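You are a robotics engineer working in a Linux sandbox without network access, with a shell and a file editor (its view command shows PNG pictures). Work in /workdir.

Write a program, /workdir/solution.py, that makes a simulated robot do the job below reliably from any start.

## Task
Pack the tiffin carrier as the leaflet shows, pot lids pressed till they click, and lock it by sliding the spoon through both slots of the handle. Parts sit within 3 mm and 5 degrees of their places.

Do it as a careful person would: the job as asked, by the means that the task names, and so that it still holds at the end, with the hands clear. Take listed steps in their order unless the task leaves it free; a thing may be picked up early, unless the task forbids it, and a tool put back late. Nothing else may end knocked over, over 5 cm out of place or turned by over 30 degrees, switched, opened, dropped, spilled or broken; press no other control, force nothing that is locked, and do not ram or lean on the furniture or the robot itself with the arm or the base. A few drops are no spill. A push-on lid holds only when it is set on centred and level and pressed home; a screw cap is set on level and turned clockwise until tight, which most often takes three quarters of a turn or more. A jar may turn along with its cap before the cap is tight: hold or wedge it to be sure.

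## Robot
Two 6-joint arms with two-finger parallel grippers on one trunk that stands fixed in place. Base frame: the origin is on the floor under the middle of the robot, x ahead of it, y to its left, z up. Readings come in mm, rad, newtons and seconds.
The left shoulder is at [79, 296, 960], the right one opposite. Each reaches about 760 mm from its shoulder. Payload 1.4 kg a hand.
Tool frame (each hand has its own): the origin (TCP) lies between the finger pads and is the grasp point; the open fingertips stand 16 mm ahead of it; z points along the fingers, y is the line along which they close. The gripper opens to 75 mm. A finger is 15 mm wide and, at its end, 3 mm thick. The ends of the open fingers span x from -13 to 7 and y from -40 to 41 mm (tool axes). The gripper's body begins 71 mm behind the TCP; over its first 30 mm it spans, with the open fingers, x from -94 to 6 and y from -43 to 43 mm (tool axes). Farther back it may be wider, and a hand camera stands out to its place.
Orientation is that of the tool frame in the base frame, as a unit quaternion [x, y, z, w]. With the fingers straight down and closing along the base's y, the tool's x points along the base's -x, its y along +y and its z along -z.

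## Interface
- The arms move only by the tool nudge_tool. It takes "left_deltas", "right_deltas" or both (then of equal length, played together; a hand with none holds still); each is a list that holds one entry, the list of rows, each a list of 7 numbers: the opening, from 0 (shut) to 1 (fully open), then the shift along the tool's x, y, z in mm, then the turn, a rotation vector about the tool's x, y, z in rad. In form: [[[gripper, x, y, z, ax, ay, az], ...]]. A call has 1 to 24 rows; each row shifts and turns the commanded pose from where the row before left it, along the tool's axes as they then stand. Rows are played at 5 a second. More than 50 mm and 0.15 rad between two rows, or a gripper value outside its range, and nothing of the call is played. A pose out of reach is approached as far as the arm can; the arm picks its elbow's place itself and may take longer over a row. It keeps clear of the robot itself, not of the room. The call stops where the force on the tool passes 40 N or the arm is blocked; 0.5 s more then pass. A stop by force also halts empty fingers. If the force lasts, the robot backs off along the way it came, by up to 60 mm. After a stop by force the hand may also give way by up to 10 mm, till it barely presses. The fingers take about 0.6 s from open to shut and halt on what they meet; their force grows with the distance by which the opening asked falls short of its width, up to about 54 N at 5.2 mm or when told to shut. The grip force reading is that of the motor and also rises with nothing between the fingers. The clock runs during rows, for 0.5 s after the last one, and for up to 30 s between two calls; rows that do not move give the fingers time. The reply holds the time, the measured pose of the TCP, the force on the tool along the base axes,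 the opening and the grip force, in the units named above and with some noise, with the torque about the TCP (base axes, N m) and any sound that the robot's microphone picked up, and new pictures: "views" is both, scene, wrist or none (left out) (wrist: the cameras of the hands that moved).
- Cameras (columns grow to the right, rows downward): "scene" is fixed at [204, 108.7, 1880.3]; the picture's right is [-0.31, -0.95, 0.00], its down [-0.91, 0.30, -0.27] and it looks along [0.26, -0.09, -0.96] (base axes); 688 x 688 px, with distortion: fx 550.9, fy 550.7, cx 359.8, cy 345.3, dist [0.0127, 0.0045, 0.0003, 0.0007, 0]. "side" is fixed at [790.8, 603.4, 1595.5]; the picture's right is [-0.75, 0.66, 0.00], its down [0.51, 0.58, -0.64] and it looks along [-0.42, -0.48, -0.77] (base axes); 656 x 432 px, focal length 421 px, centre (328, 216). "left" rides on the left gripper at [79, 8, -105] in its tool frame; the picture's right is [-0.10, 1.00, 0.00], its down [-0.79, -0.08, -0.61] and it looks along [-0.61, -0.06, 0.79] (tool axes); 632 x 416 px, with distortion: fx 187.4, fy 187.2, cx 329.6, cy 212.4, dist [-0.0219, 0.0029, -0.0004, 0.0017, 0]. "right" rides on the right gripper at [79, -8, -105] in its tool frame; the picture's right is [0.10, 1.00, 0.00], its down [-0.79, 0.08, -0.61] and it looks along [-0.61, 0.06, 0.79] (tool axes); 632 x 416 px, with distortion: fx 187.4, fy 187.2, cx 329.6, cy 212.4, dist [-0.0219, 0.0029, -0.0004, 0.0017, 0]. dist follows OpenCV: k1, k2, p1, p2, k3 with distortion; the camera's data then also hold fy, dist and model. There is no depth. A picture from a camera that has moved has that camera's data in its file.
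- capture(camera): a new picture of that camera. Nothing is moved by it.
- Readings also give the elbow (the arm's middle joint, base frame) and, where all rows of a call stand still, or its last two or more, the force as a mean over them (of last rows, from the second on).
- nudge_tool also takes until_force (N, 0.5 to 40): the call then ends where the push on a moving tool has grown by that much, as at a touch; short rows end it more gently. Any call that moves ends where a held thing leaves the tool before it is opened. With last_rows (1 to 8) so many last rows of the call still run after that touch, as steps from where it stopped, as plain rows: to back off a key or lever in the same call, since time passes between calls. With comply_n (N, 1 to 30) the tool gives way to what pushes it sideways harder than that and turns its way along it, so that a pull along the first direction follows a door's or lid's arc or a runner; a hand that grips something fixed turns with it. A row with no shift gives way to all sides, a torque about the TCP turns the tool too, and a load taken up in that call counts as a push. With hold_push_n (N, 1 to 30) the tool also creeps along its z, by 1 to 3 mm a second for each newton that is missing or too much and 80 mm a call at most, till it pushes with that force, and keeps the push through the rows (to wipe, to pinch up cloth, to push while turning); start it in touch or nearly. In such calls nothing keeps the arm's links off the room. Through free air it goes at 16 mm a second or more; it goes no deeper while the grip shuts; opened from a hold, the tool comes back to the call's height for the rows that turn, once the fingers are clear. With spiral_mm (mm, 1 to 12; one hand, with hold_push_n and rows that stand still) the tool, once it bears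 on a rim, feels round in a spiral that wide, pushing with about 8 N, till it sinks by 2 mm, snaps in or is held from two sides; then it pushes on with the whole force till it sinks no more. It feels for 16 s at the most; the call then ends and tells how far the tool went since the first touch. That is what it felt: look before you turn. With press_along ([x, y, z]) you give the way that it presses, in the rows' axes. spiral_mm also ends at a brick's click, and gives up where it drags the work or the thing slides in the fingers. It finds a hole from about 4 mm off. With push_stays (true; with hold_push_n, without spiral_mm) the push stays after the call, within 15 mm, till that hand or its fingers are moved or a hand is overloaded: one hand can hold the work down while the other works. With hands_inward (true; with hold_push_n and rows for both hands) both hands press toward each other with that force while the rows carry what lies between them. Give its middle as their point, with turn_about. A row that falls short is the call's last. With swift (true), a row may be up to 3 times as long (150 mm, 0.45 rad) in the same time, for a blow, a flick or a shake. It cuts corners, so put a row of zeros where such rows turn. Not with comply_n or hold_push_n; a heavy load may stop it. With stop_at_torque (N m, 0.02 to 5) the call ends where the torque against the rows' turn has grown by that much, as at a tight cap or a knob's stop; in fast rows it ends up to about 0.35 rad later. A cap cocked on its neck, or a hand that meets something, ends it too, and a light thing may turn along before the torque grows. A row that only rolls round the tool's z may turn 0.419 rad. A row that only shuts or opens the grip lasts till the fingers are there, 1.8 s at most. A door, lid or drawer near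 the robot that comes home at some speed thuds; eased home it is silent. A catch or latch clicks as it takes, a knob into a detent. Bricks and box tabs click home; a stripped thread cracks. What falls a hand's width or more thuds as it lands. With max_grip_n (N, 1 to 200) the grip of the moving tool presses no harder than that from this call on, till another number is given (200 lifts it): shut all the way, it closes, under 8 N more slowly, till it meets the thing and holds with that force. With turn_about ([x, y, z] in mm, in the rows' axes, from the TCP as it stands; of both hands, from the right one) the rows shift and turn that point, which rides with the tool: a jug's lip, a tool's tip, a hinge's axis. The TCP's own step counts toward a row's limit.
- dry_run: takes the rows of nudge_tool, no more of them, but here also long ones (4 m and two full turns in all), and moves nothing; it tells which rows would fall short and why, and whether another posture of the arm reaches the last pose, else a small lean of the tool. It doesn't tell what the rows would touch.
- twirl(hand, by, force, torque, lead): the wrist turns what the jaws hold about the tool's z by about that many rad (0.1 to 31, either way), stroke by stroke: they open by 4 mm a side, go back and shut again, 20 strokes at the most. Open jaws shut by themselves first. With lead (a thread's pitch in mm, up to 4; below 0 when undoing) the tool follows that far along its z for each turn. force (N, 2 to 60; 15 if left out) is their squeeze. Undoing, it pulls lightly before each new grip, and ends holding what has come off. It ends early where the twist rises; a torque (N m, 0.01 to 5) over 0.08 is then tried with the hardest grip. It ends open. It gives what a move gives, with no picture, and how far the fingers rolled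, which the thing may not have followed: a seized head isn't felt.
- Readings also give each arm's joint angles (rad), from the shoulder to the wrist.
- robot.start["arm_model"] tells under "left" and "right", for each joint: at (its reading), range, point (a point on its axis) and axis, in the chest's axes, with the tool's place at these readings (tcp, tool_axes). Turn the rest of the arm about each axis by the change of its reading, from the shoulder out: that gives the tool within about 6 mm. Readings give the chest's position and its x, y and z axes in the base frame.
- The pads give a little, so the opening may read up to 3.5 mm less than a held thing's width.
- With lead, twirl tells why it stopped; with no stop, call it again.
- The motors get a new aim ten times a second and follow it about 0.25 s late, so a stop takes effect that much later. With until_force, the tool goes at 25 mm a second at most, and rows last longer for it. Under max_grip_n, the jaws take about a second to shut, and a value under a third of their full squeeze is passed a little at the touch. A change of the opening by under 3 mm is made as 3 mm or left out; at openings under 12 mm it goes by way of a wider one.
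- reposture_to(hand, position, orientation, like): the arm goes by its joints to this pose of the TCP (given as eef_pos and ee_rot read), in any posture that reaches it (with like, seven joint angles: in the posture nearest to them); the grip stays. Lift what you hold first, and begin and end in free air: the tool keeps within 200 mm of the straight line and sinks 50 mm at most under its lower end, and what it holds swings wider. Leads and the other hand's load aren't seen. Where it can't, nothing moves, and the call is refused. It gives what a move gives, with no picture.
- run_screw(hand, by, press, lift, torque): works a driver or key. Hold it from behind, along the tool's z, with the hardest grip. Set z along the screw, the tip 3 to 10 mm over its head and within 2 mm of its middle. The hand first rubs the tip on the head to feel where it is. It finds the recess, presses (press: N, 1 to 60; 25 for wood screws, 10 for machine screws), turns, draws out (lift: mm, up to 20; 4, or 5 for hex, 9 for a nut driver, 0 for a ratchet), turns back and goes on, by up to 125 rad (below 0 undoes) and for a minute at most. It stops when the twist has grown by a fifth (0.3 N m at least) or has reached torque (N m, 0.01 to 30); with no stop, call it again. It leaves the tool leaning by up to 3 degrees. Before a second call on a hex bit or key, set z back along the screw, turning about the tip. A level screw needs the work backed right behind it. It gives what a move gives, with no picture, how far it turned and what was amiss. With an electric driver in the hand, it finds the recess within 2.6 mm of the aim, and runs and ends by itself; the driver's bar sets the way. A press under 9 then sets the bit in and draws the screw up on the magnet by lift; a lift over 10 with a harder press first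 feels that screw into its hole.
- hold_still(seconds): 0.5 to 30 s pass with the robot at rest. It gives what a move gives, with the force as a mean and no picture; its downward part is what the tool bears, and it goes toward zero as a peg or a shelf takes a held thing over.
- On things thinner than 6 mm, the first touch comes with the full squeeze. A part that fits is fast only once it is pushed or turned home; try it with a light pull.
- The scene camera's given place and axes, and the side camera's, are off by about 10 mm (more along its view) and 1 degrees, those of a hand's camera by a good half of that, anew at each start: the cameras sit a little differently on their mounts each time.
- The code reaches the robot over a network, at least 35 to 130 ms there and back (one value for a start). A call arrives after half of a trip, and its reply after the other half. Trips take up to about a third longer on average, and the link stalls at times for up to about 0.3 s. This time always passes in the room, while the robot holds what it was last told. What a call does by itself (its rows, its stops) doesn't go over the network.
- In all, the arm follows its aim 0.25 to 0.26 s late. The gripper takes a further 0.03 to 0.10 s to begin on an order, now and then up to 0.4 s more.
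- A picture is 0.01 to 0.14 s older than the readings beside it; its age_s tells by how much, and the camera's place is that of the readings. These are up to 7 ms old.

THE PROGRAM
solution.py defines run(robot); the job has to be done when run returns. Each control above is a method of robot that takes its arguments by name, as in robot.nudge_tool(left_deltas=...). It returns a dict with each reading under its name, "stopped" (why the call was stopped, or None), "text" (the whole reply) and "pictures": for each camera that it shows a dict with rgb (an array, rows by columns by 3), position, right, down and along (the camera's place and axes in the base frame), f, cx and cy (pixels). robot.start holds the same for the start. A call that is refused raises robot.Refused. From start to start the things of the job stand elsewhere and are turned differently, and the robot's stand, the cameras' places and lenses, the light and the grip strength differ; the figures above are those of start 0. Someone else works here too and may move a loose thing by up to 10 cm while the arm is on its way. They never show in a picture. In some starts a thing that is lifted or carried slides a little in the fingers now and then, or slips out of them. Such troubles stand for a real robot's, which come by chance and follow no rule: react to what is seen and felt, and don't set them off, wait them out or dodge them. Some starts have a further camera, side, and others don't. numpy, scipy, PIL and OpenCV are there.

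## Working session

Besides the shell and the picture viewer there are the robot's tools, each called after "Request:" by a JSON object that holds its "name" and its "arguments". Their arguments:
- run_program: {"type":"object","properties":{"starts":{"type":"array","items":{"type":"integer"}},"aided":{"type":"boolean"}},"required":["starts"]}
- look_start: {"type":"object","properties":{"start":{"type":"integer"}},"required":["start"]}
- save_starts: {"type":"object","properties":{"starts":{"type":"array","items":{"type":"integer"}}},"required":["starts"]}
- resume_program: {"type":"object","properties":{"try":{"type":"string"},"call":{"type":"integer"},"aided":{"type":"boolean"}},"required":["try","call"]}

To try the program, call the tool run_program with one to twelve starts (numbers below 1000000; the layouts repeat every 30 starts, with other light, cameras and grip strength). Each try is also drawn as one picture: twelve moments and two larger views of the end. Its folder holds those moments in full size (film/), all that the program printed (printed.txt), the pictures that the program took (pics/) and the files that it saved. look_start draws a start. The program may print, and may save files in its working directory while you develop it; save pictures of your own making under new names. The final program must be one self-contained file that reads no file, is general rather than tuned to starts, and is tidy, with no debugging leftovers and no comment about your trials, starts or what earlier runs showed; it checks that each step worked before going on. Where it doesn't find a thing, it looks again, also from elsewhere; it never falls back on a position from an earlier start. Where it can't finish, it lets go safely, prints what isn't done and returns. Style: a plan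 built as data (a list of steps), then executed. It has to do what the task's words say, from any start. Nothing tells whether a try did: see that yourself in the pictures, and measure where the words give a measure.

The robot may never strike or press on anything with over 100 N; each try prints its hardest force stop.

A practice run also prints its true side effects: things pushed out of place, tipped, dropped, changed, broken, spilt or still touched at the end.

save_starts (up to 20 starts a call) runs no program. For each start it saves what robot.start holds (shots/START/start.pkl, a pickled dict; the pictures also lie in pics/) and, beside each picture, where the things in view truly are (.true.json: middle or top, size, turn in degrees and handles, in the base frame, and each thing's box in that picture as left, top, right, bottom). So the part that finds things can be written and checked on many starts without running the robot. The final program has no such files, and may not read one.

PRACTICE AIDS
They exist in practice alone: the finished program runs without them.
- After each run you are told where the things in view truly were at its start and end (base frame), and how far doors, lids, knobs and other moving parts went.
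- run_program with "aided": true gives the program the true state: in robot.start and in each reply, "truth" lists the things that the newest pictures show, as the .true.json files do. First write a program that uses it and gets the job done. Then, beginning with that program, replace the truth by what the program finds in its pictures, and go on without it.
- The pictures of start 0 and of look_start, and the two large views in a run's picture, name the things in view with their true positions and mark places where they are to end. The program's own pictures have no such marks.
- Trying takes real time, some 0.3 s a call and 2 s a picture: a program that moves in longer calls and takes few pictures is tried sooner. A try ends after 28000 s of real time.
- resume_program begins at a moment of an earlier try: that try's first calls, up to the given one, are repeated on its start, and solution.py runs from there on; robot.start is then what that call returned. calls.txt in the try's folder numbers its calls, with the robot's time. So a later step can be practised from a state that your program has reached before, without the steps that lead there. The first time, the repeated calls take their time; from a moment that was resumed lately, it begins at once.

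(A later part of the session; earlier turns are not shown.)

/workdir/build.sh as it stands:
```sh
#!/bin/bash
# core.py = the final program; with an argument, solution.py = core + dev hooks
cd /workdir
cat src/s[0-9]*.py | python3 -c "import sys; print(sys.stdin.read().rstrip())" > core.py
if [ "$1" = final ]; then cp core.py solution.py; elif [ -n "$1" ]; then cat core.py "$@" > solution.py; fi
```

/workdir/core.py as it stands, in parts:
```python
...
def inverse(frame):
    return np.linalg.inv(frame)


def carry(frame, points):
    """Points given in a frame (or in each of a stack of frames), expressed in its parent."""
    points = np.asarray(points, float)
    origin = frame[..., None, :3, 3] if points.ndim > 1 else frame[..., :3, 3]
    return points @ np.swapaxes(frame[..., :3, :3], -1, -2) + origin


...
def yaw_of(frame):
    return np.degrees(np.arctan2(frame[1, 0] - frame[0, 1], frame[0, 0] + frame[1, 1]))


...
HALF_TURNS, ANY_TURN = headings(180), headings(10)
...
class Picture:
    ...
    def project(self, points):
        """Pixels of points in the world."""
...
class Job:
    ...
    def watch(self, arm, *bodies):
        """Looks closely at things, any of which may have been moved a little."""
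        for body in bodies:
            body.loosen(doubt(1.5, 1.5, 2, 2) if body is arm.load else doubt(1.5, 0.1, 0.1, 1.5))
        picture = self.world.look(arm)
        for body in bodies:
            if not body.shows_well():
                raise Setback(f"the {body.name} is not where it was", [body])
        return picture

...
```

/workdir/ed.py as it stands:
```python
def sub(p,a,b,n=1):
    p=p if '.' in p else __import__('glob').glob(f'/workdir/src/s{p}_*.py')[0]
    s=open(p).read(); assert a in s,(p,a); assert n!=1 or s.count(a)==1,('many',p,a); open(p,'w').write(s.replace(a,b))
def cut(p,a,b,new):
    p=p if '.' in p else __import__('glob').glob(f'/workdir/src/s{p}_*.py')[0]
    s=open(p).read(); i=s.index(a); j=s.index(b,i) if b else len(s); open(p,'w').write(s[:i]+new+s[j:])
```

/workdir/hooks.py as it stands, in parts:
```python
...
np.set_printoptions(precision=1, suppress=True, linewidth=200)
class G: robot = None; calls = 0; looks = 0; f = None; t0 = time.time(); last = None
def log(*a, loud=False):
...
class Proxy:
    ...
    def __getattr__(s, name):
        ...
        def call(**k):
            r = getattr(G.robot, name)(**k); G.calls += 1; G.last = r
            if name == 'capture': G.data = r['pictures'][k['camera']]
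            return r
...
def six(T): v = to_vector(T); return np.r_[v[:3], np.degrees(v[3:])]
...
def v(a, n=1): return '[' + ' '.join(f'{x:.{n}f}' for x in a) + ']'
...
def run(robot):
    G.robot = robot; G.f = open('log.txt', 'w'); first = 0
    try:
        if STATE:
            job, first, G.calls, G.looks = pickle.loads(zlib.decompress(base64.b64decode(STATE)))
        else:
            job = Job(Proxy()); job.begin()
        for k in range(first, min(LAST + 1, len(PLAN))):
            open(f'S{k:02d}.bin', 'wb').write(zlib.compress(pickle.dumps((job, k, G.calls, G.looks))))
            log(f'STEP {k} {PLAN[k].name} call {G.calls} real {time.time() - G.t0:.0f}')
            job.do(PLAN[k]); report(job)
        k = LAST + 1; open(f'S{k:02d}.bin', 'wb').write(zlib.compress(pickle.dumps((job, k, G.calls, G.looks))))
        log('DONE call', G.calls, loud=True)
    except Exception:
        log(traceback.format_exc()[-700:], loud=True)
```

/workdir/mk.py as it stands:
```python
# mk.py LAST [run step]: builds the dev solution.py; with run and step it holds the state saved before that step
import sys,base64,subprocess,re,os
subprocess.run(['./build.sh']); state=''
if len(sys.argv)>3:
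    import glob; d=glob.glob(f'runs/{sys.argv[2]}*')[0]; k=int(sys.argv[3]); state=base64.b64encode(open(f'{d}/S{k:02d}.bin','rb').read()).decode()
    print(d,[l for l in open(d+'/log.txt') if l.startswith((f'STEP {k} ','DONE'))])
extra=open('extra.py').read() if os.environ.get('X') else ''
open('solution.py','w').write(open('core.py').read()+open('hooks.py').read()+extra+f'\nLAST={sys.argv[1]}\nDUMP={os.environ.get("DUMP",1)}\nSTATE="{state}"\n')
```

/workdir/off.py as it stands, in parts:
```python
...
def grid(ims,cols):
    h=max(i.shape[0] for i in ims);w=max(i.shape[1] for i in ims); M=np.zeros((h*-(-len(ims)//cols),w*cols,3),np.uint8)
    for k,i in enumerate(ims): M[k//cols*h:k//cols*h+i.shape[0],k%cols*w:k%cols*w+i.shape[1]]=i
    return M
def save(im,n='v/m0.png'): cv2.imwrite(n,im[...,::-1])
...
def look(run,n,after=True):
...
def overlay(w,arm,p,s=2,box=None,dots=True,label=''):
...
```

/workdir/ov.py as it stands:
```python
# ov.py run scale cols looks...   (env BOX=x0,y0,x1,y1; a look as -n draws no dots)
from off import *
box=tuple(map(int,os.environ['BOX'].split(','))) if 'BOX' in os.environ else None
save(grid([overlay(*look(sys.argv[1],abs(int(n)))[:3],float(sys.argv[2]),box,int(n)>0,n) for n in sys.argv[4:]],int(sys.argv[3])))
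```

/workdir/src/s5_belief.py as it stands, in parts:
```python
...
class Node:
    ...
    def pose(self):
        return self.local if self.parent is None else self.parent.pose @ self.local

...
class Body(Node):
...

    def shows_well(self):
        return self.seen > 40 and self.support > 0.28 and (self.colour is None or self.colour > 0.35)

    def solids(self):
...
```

Request:
{"name": "run_program", "arguments": {"starts": [5,2], "aided": true}}

```text
start 5: the program ran to its end; ended at 97 s after 80 calls; force stops 0; side effects: none; picture: runs/013_start5/film.png
truly, at the start (base frame, mm): red tin middle [420.0, 295.0, 787.0], turned -90.0 degrees; chutney pot middle [370.0, -215.0, 776.0], turned 0.0 degrees; chutney pot middle [370.0, -285.0, 776.0], turned -90.0 degrees; chutney pot middle [370.0, -355.0, 776.0], turned -90.0 degrees; pitha roll middle [343.0, -440.0, 769.0], turned -90.0 degrees; cross divider middle [550.0, -240.0, 777.0], turned 0.0 degrees; orange laddoo middle [520.0, -367.0, 777.0], turned 0.0 degrees; white coconut laddoo middle [520.0, -437.0, 777.0], turned 0.0 degrees; green tin middle [580.0, 295.0, 787.0], turned -90.0 degrees; orange laddoo middle [590.0, -367.0, 777.0], turned 0.0 degrees; pitha roll middle [395.0, -440.0, 769.0], turned -90.0 degrees; pitha roll middle [447.0, -440.0, 769.0], turned -90.0 degrees; white coconut laddoo middle [590.0, -437.0, 777.0], turned 0.0 degrees; carrier lid middle [556.0, 126.0, 771.0], turned 3.0 degrees; carrier handle middle [410.0, -50.0, 798.0], turned -90.0 degrees; locking spoon middle [325.0, -72.0, 775.0], turned -90.0 degrees
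truly, at the end (base frame, mm): red tin middle [530.0, -45.0, 791.0], turned -89.0 degrees; chutney pot middle [370.0, -215.0, 776.0], turned 0.0 degrees; chutney pot middle [370.0, -285.0, 776.0], turned -90.0 degrees; chutney pot middle [370.0, -355.0, 776.0], turned -90.0 degrees; pitha roll middle [343.0, -440.0, 769.0], turned -90.0 degrees; cross divider middle [550.0, -240.0, 777.0], turned 0.0 degrees; orange laddoo middle [520.0, -367.0, 777.0], turned 0.0 degrees; white coconut laddoo middle [520.0, -437.0, 777.0], turned 0.0 degrees; green tin middle [580.0, 295.0, 787.0], turned -90.0 degrees; orange laddoo middle [590.0, -367.0, 777.0], turned 0.0 degrees; pitha roll middle [395.0, -440.0, 769.0], turned -90.0 degrees; pitha roll middle [447.0, -440.0, 769.0], turned -90.0 degrees; white coconut laddoo middle [590.0, -437.0, 777.0], turned 0.0 degrees; carrier lid middle [556.0, 126.0, 771.0], turned 3.0 degrees; carrier handle middle [410.0, -50.0, 798.0], turned -90.0 degrees; locking spoon middle [325.0, -72.0, 775.0], turned -90.0 degrees
Traceback (most recent call last):
  File "solution.py", line 1615, in run
    job.do(PLAN[k]); report(job)
    ~~~~~~^^^^^^^^^
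  File "solution.py", line 1514, in do
    self.take(way)
    ~~~~~~~~~^^^^^
  File "solution.py", line 1477, in take
    self.watch(arm, part)
    ~~~~~~~~~~^^^^^^^^^^^
  File "solution.py", line 1560, in g
    try: r = f(*a, **k)
             ~^^^^^^^^^
  File "solution.py", line 1468, in watch
    raise Setback(f"the {body.name} is not where it was", [body])
core.Setback: the pot is not where it was

start 2: the program ran to its end; ended at 107 s after 78 calls; force stops 0; side effects: none; picture: runs/013_start2/film.png
truly, at the start (base frame, mm): red tin middle [370.0, 295.0, 787.0], turned -90.0 degrees; chutney pot middle [320.0, -215.0, 776.0], turned 0.0 degrees; chutney pot middle [320.0, -285.0, 776.0], turned -90.0 degrees; chutney pot middle [320.0, -355.0, 776.0], turned -90.0 degrees; pitha roll middle [293.0, -440.0, 769.0], turned -90.0 degrees; cross divider middle [500.0, -240.0, 777.0], turned 0.0 degrees; orange laddoo middle [470.0, -367.0, 777.0], turned 0.0 degrees; white coconut laddoo middle [470.0, -437.0, 777.0], turned 0.0 degrees; green tin middle [530.0, 295.0, 787.0], turned -90.0 degrees; orange laddoo middle [540.0, -367.0, 777.0], turned 0.0 degrees; pitha roll middle [345.0, -440.0, 769.0], turned -90.0 degrees; pitha roll middle [397.0, -440.0, 769.0], turned -90.0 degrees; white coconut laddoo middle [540.0, -437.0, 777.0], turned 0.0 degrees; carrier lid middle [514.0, 147.0, 771.0], turned 2.0 degrees; carrier handle middle [360.0, -50.0, 798.0], turned -90.0 degrees; locking spoon middle [275.0, -72.0, 775.0], turned -90.0 degrees
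truly, at the end (base frame, mm): red tin middle [482.0, -45.0, 791.0], turned -90.0 degrees; chutney pot middle [320.0, -215.0, 776.0], turned 0.0 degrees; chutney pot middle [320.0, -285.0, 776.0], turned -90.0 degrees; chutney pot middle [320.0, -355.0, 776.0], turned -90.0 degrees; pitha roll middle [293.0, -440.0, 769.0], turned -90.0 degrees; cross divider middle [500.0, -240.0, 777.0], turned 0.0 degrees; orange laddoo middle [470.0, -367.0, 777.0], turned 0.0 degrees; white coconut laddoo middle [470.0, -437.0, 777.0], turned 0.0 degrees; green tin middle [530.0, 295.0, 787.0], turned -90.0 degrees; orange laddoo middle [540.0, -367.0, 777.0], turned 0.0 degrees; pitha roll middle [345.0, -440.0, 769.0], turned -90.0 degrees; pitha roll middle [397.0, -440.0, 769.0], turned -90.0 degrees; white coconut laddoo middle [540.0, -437.0, 777.0], turned 0.0 degrees; carrier lid middle [514.0, 147.0, 771.0], turned 2.0 degrees; carrier handle middle [360.0, -50.0, 798.0], turned -90.0 degrees; locking spoon middle [275.0, -72.0, 775.0], turned -90.0 degrees
Traceback (most recent call last):
  File "solution.py", line 1615, in run
    job.do(PLAN[k]); report(job)
    ~~~~~~^^^^^^^^^
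  File "solution.py", line 1514, in do
    self.take(way)
    ~~~~~~~~~^^^^^
  File "solution.py", line 1477, in take
    self.watch(arm, part)
    ~~~~~~~~~~^^^^^^^^^^^
  File "solution.py", line 1560, in g
    try: r = f(*a, **k)
             ~^^^^^^^^^
  File "solution.py", line 1468, in watch
    raise Setback(f"the {body.name} is not where it was", [body])
core.Setback: the pot is not where it was
```

```bash
cd /workdir; for s in 5 2; do grep -h "STEP\|WAY\|FRAME\|Setback\|DONE" runs/013_start$s/log.txt | cut -c1-420; done
```

```text
STEP 0 red tin call 12 real 56
 WAY red tin left cost 1.1 drop 0 from [422.  309.6 759. ] pick h-70 p40 r-0 put h-70 p40 r-0 grip [-60.6 -20.5  52.8]
  FRAME [527.6 -30.6 759.0 -0.0 -0.1 -0.0] | red tin [1.3 -1.4 3.5 -0.2 -0.0 2.7] T[530 -45 791 y-89 t0]
STEP 1 pot call 75 real 189
 WAY pot left cost 9.1 drop 0 from [ 365.5 -197.7  758.9] pick h-60 p40 r-0 put h-67 p40 r-0 grip [-4.6  0.  39.8]
    raise Setback(f"the {body.name} is not where it was", [body])
core.Setback: the pot is not where it was
STEP 0 red tin call 9 real 48
 WAY red tin left cost 0.7 drop 0 from [360.7 317.1 759.1] pick h-80 p40 r0 put h-80 p40 r-0 grip [-63.3  -9.7  52.8]
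  FRAME [471.6 -23.2 759.1 0.1 0.1 -0.6] | red tin [0.8 -1.6 3.1 -0.6 -0.2 0.0] T[482 -45 791 y-90 t0]
STEP 1 pot call 72 real 194
 WAY pot right cost 4.0 drop 0 from [ 310.3 -259.3  758.9] pick h-10 p5 r0 put h69 p5 r-0 grip [-4.1  0.  39.5]
    raise Setback(f"the {body.name} is not where it was", [body])
core.Setback: the pot is not where it was
```

```bash
cd /workdir && export OMP_NUM_THREADS=1; for s in 5 2; do grep "LOOK" runs/013_start$s/log.txt | tail -4| cut -c1-250; done; cat > t.py <<'E'
from off import *
A=look('013_start5',15)[:3];B=look('013_start5',16)[:3];C=look('013_start2',14)[:3]
save(grid([overlay(*A,1.7,(120,0,540,300)),overlay(*B,1.7,(120,0,540,300)),overlay(*look('013_start2',13)[:3],1.7,(120,0,540,300)),overlay(*C,1.7,(120,0,540,300))],2))
E
ls runs/013_start*/L*.pkl | awk -F/ '{print $2,$3}' | tail -1; python3 t.py
```

```text
  LOOK 13 c67 l hand[-0.1 0.5 0.7 -0.0 0.1 0.0] fg0.58  | red tin 1063 s0.42 c-1.0 d[0.0 -0.2 -0.0 -0.1 0.0 -0.2] | frame 692 s0.33 c-1.0 d[-1.0 -0.3 -0.0 0.1 -0.0 0.2]
  LOOK 14 c75 l hand[0.2 -0.4 0.4 0.0 0.0 0.1] fg0.60  | red tin 1316 s0.35 c-1.0 d[0.7 -0.9 0.4 -0.1 0.0 2.7] | frame 770 s0.35 c-1.0 d[0.1 1.4 0.0 -0.0 -0.0 0.6]
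  LOOK 15 c77 l hand[-0.3 -1.1 0.2 0.0 -0.1 0.2] fg0.46  | frame 307 s0.24 c-1.0 d[-0.0 0.3 0.1 -0.0 -0.0 0.0] | pot 300 s0.41 c0.9 d[1.4 -0.4 0.0 0.0 0.0 0.0] | handle 201 s0.21 c-1.0 d[-0.0 0.1 -0.0 -0.0 -0.0 -0.0]
  LOOK 16 c80 l hand[0.3 -0.8 -0.2 -0.0 -0.1 0.1] fg0.44  | pot 295 s0.42 c0.0 d[-0.4 -0.1 -0.1 -0.0 -0.0 0.0] | handle 244 s0.17 c-1.0 d[-0.0 -0.0 0.0 -0.0 -0.0 0.0]
  LOOK 11 c64 l hand[-0.4 -0.0 0.5 -0.1 0.0 -0.1] fg0.59  | red tin 994 s0.40 c-1.0 d[0.1 -0.2 0.1 -0.1 -0.1 -0.1] | frame 728 s0.33 c-1.0 d[-0.8 0.2 -0.1 0.0 -0.1 0.3]
  LOOK 12 c72 l hand[0.7 1.3 0.3 -0.2 0.0 -0.0] fg0.59  | red tin 1348 s0.32 c-1.0 d[0.6 -1.5 -0.3 -0.5 0.0 -0.1] | frame 681 s0.33 c-1.0 d[-0.4 0.3 0.0 -0.0 -0.1 -0.0]
  LOOK 13 c75 r hand[-2.1 1.4 0.2 -0.3 -0.1 -0.2] fg0.53  | frame 882 s0.21 c-1.0 d[0.2 0.5 0.1 -0.0 -0.0 -0.0] | pot 285 s0.45 c0.5 d[-0.1 -1.4 -0.0 0.0 -0.0 -0.0]
  LOOK 14 c78 r hand[0.1 0.1 0.0 0.1 -0.1 -0.2] fg0.53  | frame 692 s0.22 c-1.0 d[0.2 -0.1 -0.0 0.0 0.0 -0.0] | pot 314 s0.47 c0.0 d[-0.1 0.3 -0.0 0.0 0.0 0.0] | handle 376 s0.25 c-1.0 d[-0.0 -0.0 -0.0 0.0 -0.0 -0.0]
013_start5 L016.pkl
```

View /workdir/v/m0.png

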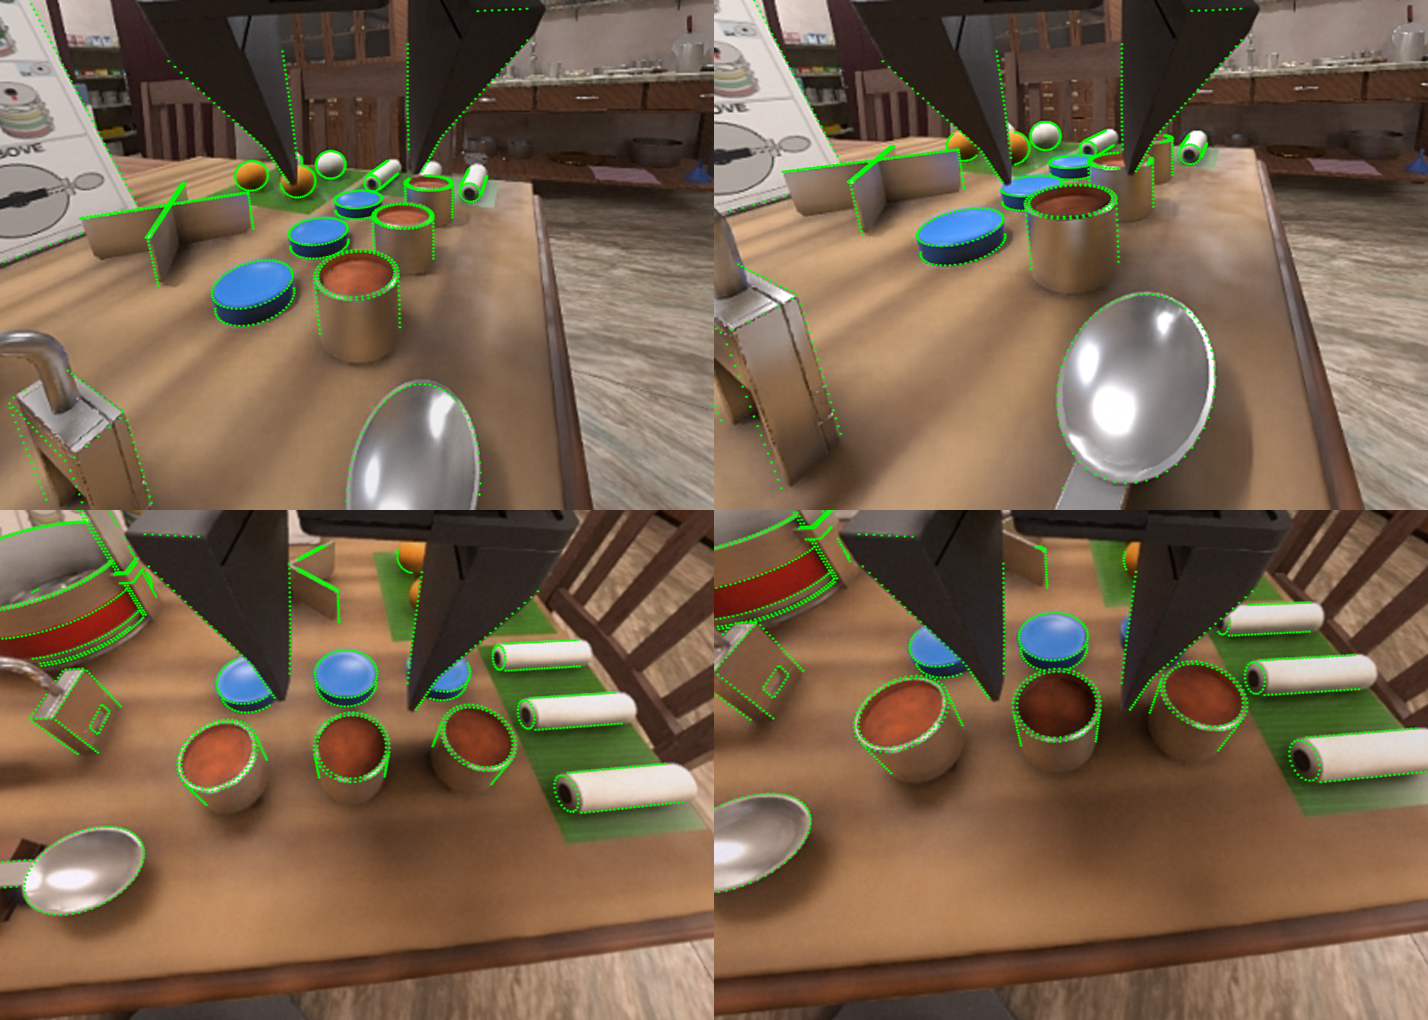

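```bash
cd /workdir && export OMP_NUM_THREADS=1 && python3 - <<'E'
from ed import *
sub('5',"""    def shows_well(self):
        return self.seen > 40 and self.support > 0.28 and (self.colour is None or self.colour > 0.35)
""","""    def fits(self):
        return self.seen > 40 and self.support > 0.25

    def shows_well(self):
        return self.fits() and self.support > 0.28 and (self.colour is None or self.colour > 0.35)
""")
sub('9',"if not body.shows_well():","if not body.fits():")
sub('hooks.py',"r = getattr(G.robot, name)(**k); G.calls","t = time.time(); r = getattr(G.robot, name)(**k); u = G.T.setdefault(name[:3], [0, 0]); u[0] += 1; u[1] += round(time.time() - t, 1); G.calls")
sub('hooks.py',"class G: robot = None;","class G: T = {}; robot = None;")
sub('hooks.py',"real {time.time() - G.t0:.0f}')","real {time.time() - G.t0:.0f} cpu {time.process_time():.0f}', {a: (b[0], round(b[1])) for a, b in G.T.items()})")
E
python3 mk.py 4 013_start2 1
```

```text
runs/013_start2 ['STEP 1 pot call 72 real 194\n']
```

Request:
{"name": "resume_program", "arguments": {"try": "013_start2", "call": 72, "aided": true}}

```text
start 2: the program ran to its end; ended at 127 s after 19 calls; force stops 0; side effects: tc pot1 is still touched; picture: runs/014_start2/film.png
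truly, at the start (base frame, mm): red tin middle [370.0, 295.0, 787.0], turned -90.0 degrees; chutney pot middle [320.0, -215.0, 776.0], turned 0.0 degrees; chutney pot middle [320.0, -285.0, 776.0], turned -90.0 degrees; chutney pot middle [320.0, -355.0, 776.0], turned -90.0 degrees; pitha roll middle [293.0, -440.0, 769.0], turned -90.0 degrees; cross divider middle [500.0, -240.0, 777.0], turned 0.0 degrees; orange laddoo middle [470.0, -367.0, 777.0], turned 0.0 degrees; white coconut laddoo middle [470.0, -437.0, 777.0], turned 0.0 degrees; green tin middle [530.0, 295.0, 787.0], turned -90.0 degrees; orange laddoo middle [540.0, -367.0, 777.0], turned 0.0 degrees; pitha roll middle [345.0, -440.0, 769.0], turned -90.0 degrees; pitha roll middle [397.0, -440.0, 769.0], turned -90.0 degrees; white coconut laddoo middle [540.0, -437.0, 777.0], turned 0.0 degrees; carrier lid middle [514.0, 147.0, 771.0], turned 2.0 degrees; carrier handle middle [360.0, -50.0, 798.0], turned -90.0 degrees; locking spoon middle [275.0, -72.0, 775.0], turned -90.0 degrees
truly, at the end (base frame, mm): red tin middle [482.0, -45.0, 791.0], turned -90.0 degrees; chutney pot middle [320.0, -215.0, 776.0], turned 0.0 degrees; chutney pot middle [464.0, -77.0, 848.0], turned -10.0 degrees; chutney pot middle [320.0, -355.0, 776.0], turned -90.0 degrees; pitha roll middle [293.0, -440.0, 769.0], turned -90.0 degrees; cross divider middle [500.0, -240.0, 777.0], turned 0.0 degrees; orange laddoo middle [470.0, -367.0, 777.0], turned 0.0 degrees; white coconut laddoo middle [470.0, -437.0, 777.0], turned 0.0 degrees; green tin middle [530.0, 295.0, 787.0], turned -90.0 degrees; orange laddoo middle [540.0, -367.0, 777.0], turned 0.0 degrees; pitha roll middle [345.0, -440.0, 769.0],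 turned -90.0 degrees; pitha roll middle [397.0, -440.0, 769.0], turned -90.0 degrees; white coconut laddoo middle [540.0, -437.0, 777.0], turned 0.0 degrees; carrier lid middle [514.0, 147.0, 771.0], turned 2.0 degrees; carrier handle middle [360.0, -50.0, 798.0], turned -90.0 degrees; locking spoon middle [275.0, -72.0, 775.0], turned -90.0 degrees
Traceback (most recent call last):
  File "solution.py", line 1618, in run
    job.do(PLAN[k]); report(job)
    ~~~~~~^^^^^^^^^
  File "solution.py", line 1518, in do
    self.put(way, step)
    ~~~~~~~~^^^^^^^^^^^
  File "solution.py", line 1501, in put
    self.watch(arm, part, self.frame)
    ~~~~~~~~~~^^^^^^^^^^^^^^^^^^^^^^^
  File "solution.py", line 1563, in g
    try: r = f(*a, **k)
             ~^^^^^^^^^
  File "solution.py", line 1471, in watch
    raise Setback(f"the {body.name} is not where it was", [body])
core.Setback: the frame is not where it was
```

```bash
cd /workdir; ls runs | tail -1; grep -h "STEP\|WAY\|FRAME\|Setback\|DONE" runs/014*/log.txt | cut -c1-420
```

```text
014_start2
STEP 1 pot call 72 real 157 cpu 0 {}
 WAY pot right cost 4.0 drop 0 from [ 310.3 -259.3  758.9] pick h-10 p5 r0 put h69 p5 r-0 grip [-4.1  0.  39.5]
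    raise Setback(f"the {body.name} is not where it was", [body])
core.Setback: the frame is not where it was
```

```bash
cd /workdir && export OMP_NUM_THREADS=1; cut -c1-230 runs/014*/log.txt | grep -v '^  File\|^    ' | head -50; BOX=120,0,540,300 python3 ov.py 014 1.7 2 15 16 17 -17
```

```text
STEP 1 pot call 72 real 157 cpu 0 {}
 WAY pot right cost 4.0 drop 0 from [ 310.3 -259.3  758.9] pick h-10 p5 r0 put h69 p5 r-0 grip [-4.1  0.  39.5]
   c73 l24 [144.6 507.1 1008.9] lag [-0.7 -1.9 1.7] F [0 -0 -0] g15.4/0    
   c74 r10 [308.5 -259.4 853.4] lag [-1.5 -1.6 0.3] F [-2 -0 -1] g51.9/0    
  LOOK 13 c75 r hand[-2.0 0.5 0.2 -0.2 -0.0 -0.1] fg0.54  | frame 912 s0.22 c-1.0 d[0.4 0.3 0.0 0.0 0.0 -0.1] | pot 285 s0.39 c0.5 d[-0.1 -1.2 -0.0 0.0 -0.0 -0.0]
   c76 r2 [306.7 -259.4 836.8] lag [0.0 -1.9 -0.5] F [-0 -0 1] g51.9/0    
   c77 r2 [305.5 -262.6 819.0] lag [0.1 1.0 -1.0] F [-1 0 1] g51.9/0    
   c78 r1 [306.1 -260.3 817.8] lag [-0.2 0.8 -0.3] F [-0 -1 1] g51.9/0    
   creep -> [-0.2 0.5 0.6] [0.1 0.1 0.1] 
  LOOK 14 c79 r hand[-0.8 -0.2 -0.2 0.0 0.0 0.1] fg0.53  | frame 671 s0.23 c-1.0 d[0.0 0.1 0.0 0.0 0.0 0.0] | pot 316 s0.44 c0.0 d[-0.0 0.2 -0.0 0.0 0.0 -0.0]
   c80 r2 [306.8 -260.2 797.4] lag [-0.9 0.9 0.1] F [-0 -0 1] g51.9/0    
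   c81 r1 [305.1 -259.2 797.1] lag [0.1 0.3 1.2] F [1 -1 0] g51.9/0    
   c82 r1 [305.3 -258.6 798.6] lag [0.5 -0.7 0.8] F [-0 -0 -1] g51.9/0    
   c83 r1 [305.7 -259.7 799.0] lag [0.5 -0.4 0.2] F [-0 0 -0] g51.9/0    
   creep -> [0.2 0.0 -0.6] [-0.0 -0.1 -0.1] 
   c84 r3 [306.2 -259.8 799.0] lag [0.0 -0.3 0.2] F [1 0 0] g38.9/10    {'max_grip_n': 15}
   c85 r6 [305.5 -260.3 852.6] lag [1.1 0.1 1.7] F [0 1 -2] g38.9/10 T[319 -285 830 y-90 t0]   
  LOOK 15 c86 r hand[0.4 0.7 0.2 -0.1 -0.1 -0.3] fg0.55  | pot 211 s0.45 c0.0 d[0.3 -0.4 0.3 -0.2 -0.2 -0.0]
   c87 r21 [345.5 -54.9 912.0] lag [-0.5 -1.0 0.9] F [-2 -1 -2] g38.9/10 T[357 -75 889 y-11 t1]   
   c88 r4 [380.8 -56.0 899.0] lag [-0.2 -0.3 0.1] F [-3 -1 -1] g38.9/10 T[391 -75 876 y-10 t1]   
   c89 r4 [416.3 -55.7 884.3] lag [0.8 -0.4 0.6] F [-3 -2 -2] g38.9/10 T[426 -75 861 y-10 t1]   
   c90 r4 [453.3 -57.5 871.2] lag [0.7 1.1 0.5] F [-5 -3 -1] g38.9/11 T[463 -77 848 y-10 t1]   
   creep -> [0.2 1.5 -0.1] [0.1 -0.3 0.1] 
  LOOK 16 c91 r hand[1.0 0.8 0.5 0.3 0.0 -0.2] fg0.52  | frame 461 s0.17 c-1.0 d[0.4 1.0 -0.0 0.0 0.0 0.1] | pot 214 s0.41 c0.0 d[-0.1 0.2 -0.3 0.1 0.2 -0.0]
Traceback (most recent call last):
core.Setback: the frame is not where it was
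Traceback (most recent call last):
  File "/workdir/ov.py", line 4, in <module>
    save(grid([overlay(*look(sys.argv[1],abs(int(n)))[:3],float(sys.argv[2]),box,int(n)>0,n) for n in sys.argv[4:]],int(sys.argv[3])))
                        ~~~~^^^^^^^^^^^^^^^^^^^^^^^^^
  File "/workdir/off.py", line 14, in look
    d=rdir(run); z,data,truth=pickle.load(open(f'{d}/L{n:03d}.pkl','rb')); w,arm=pickle.loads(zlib.decompress(z))
                                          ~~~~^^^^^^^^^^^^^^^^^^^^^^^^^^
FileNotFoundError: [Errno 2] No such file or directory: '/workdir/runs/014_start2/L017.pkl'
```

```bash
cd /workdir && export OMP_NUM_THREADS=1; BOX=120,0,540,270 python3 ov.py 014 1.7 2 16 -16
```

```text
(no output)
```

View /workdir/v/m0.png

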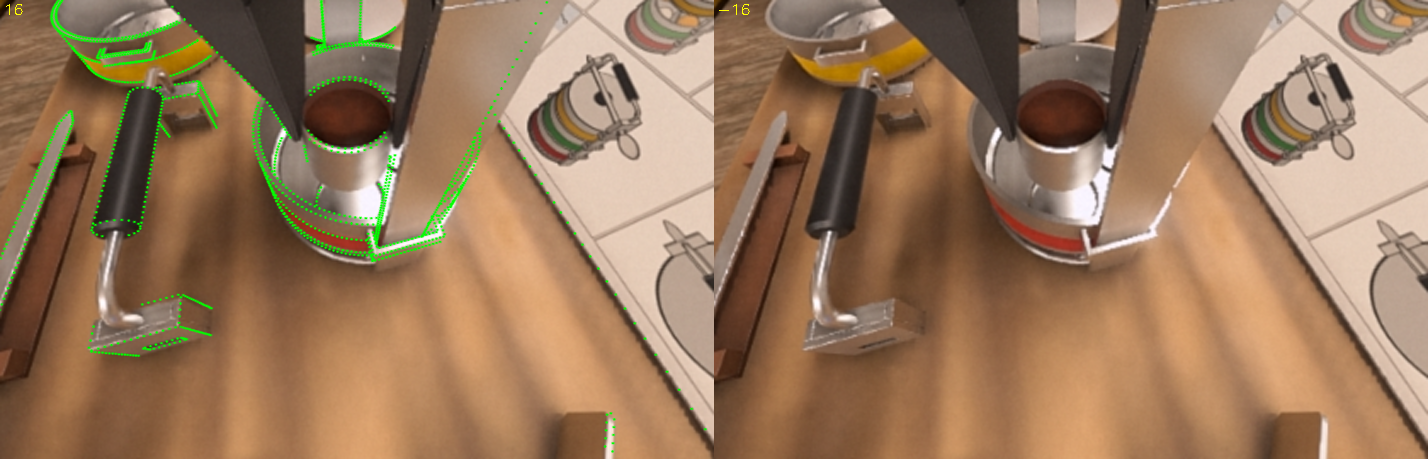

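```bash
cd /workdir && export OMP_NUM_THREADS=1; cat >> off.py <<'E'
def ortho(p,T,O,U,V,ru,rv,s=4,label=''):
    u,vv=np.meshgrid(np.arange(ru[0],ru[1],1/s),np.arange(rv[1],rv[0],-1/s))
    P=carry(T,(np.array(O,float)+u[...,None]*U+vv[...,None]*V).reshape(-1,3)).reshape(u.shape+(3,))
    im=cv2.remap(p.rgb,p.project(P).astype(np.float32),None,cv2.INTER_CUBIC); st=10
    for a in range(-(-ru[0]//st)*st,ru[1],st):
        x=int(round((a-ru[0])*s))
        if a%20==0 or s>4: cv2.putText(im,str(a),(x+2,10),0,.33,(0,255,255))
        for b in range(-(-rv[0]//st)*st,rv[1],st):
            y=int(round((rv[1]-b)*s)); im[max(y-1,0):y+1,max(x-1,0):x+1]=(0,255,0)
    for b in range(-(-rv[0]//st)*st,rv[1],st): cv2.putText(im,str(b),(0,int((rv[1]-b)*s)-2),0,.33,(0,255,255))
    cv2.putText(im,str(label),(25,25),0,.4,(255,255,0)); return im
def square(b): return min(b.pose@HALF_TURNS,key=lambda f:abs(yaw_of(f)))
E
cat > t.py <<'E'
from off import *
ims=[]
for run,n in [('013_start2',4),('013_start2',7),('013_start2',9),('013_start2',11),('013_start2',12),('014',13),('014',16)]:
    w,a,p,t=look(run,n); F=square(w['frame']); e=carry(inverse(F),p.pose[:3,3]); print(run,n,e,v(six(F)))
    s=np.sign(e[1]); ims.append(ortho(p,F,(0,s*68.9,0),X,Z,(-25,25),(-5,220),4,n))
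save(grid(ims,7))
E
python3 t.py
```

```text
013_start2 4 [-184.4  457.6  140.6] [474.1 -26.7 759.1 -0.0 0.1 -0.3]
013_start2 7 [-180.9  112.1  261.3] [472.1 -26.2 759.1 -0.0 0.2 -0.3]
013_start2 9 [-76.6 108.9 261.6] [473.0 -23.9 759.2 -0.0 0.3 -0.4]
013_start2 11 [-75.3 108.7  96.7] [472.0 -23.5 759.1 0.1 0.2 -0.6]
013_start2 12 [-74.1 110.  121. ] [471.6 -23.2 759.1 0.1 0.1 -0.6]
014 13 [-239.6 -235.8  189.7] [472.0 -22.9 759.1 0.1 0.1 -0.6]
014 16 [ -36.9 -112.5  208.9] [472.6 -21.7 759.2 0.2 0.1 -0.5]
```

View /workdir/v/m0.png

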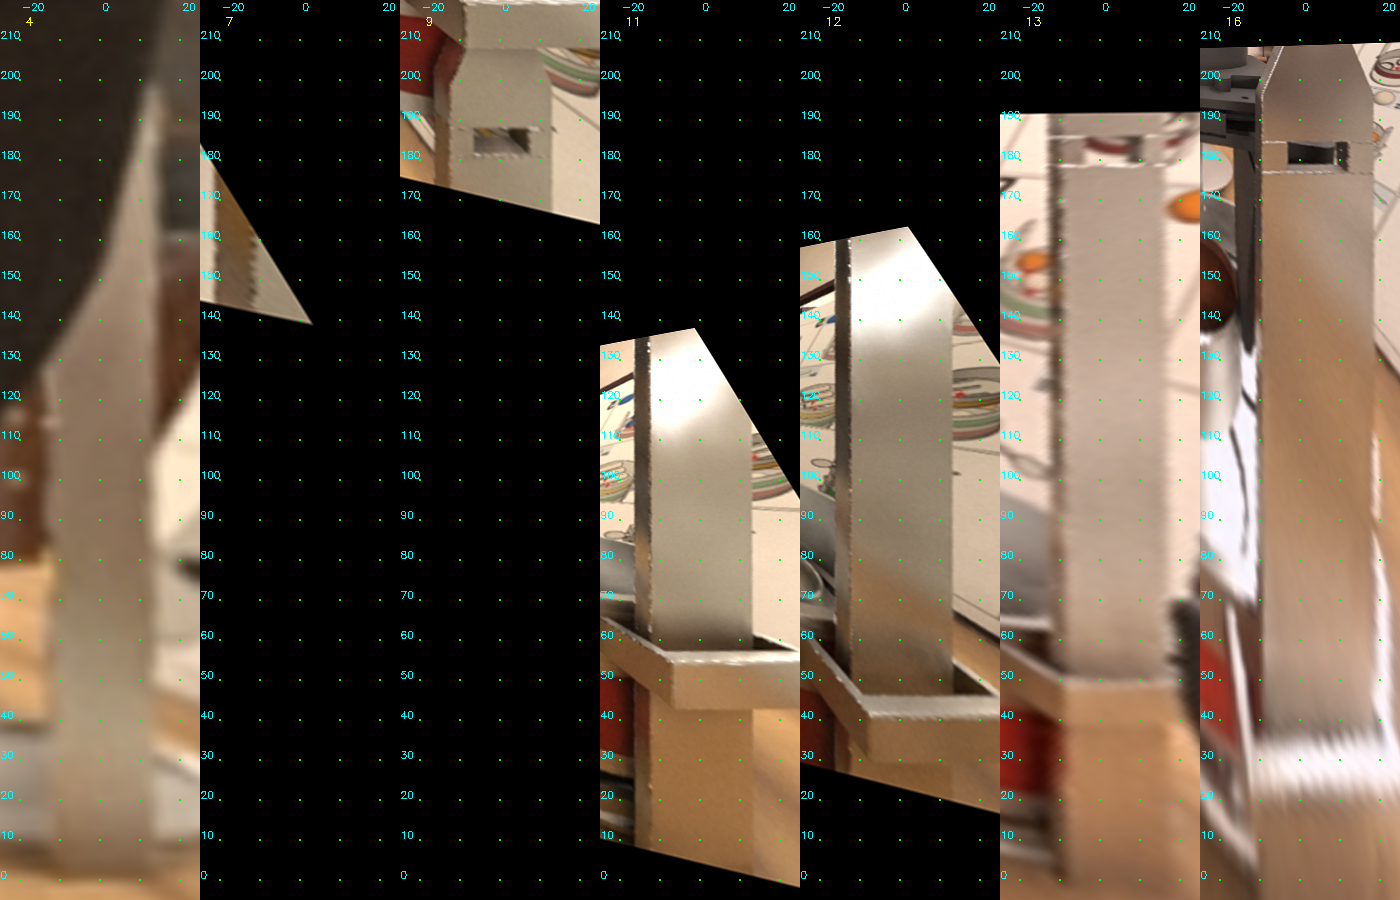

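```bash
cd /workdir && export OMP_NUM_THREADS=1; cat > t.py <<'E'
from off import *
w,a,p,t=look('014',16)
for x in t: print({k:v for k,v in x.items() if k not in('box','boxes')}) if x['name'] in('red tin','carrier handle','locking spoon','carrier lid','cross divider') or x['centre'][1]in(-215,-367) or x['centre'][0]==293 else 0
ims=[]
for run,n,box,s in [('013_start2',12,(330,60,632,330),2.4),('013_start5',13,(100,0,400,200),2.4),('013_start5',16,(420,0,632,260),2.4),('014',16,(330,20,530,230),3.4)]:
    w,a,p,t=look(run,n); ims.append(overlay(w,a,p,s,box,False))
save(grid(ims,2))
E
python3 t.py
```

```text
{'name': 'red tin', 'centre': [482.0, -45.0, 791.0], 'size': [152.0, 132.0, 56.0], 'yaw': -90.0, 'tilt': 0, 'foot_top_z': [763.0, 819.0]}
{'name': 'chutney pot', 'centre': [320.0, -215.0, 776.0], 'size': [40.0, 40.0, 35.0], 'yaw': 0.0, 'tilt': 0, 'foot_top_z': [759.0, 794.0]}
{'name': 'pitha roll', 'centre': [293.0, -440.0, 769.0], 'size': [72.0, 21.0, 20.0], 'yaw': -90.0, 'tilt': 0, 'foot_top_z': [759.0, 779.0]}
{'name': 'cross divider', 'centre': [500.0, -240.0, 777.0], 'size': [87.0, 87.0, 36.0], 'yaw': 0.0, 'tilt': 0, 'foot_top_z': [759.0, 795.0]}
{'name': 'orange laddoo', 'centre': [470.0, -367.0, 777.0], 'size': [38.0, 38.0, 36.0], 'yaw': 0.0, 'tilt': 0, 'foot_top_z': [759.0, 794.0]}
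{'name': 'orange laddoo', 'centre': [540.0, -367.0, 777.0], 'size': [38.0, 38.0, 36.0], 'yaw': 0.0, 'tilt': 0, 'foot_top_z': [759.0, 794.0]}
{'name': 'carrier lid', 'centre': [514.0, 147.0, 771.0], 'size': [132.0, 132.0, 25.0], 'yaw': 2.0, 'tilt': 0, 'foot_top_z': [759.0, 784.0]}
{'name': 'carrier handle', 'centre': [360.0, -50.0, 798.0], 'size': [150.0, 35.0, 79.0], 'yaw': -90.0, 'tilt': 0, 'foot_top_z': [759.0, 838.0]}
{'name': 'locking spoon', 'centre': [275.0, -72.0, 775.0], 'size': [226.0, 34.0, 9.0], 'yaw': -90.0, 'tilt': 0, 'foot_top_z': [770.0, 779.0]}
```

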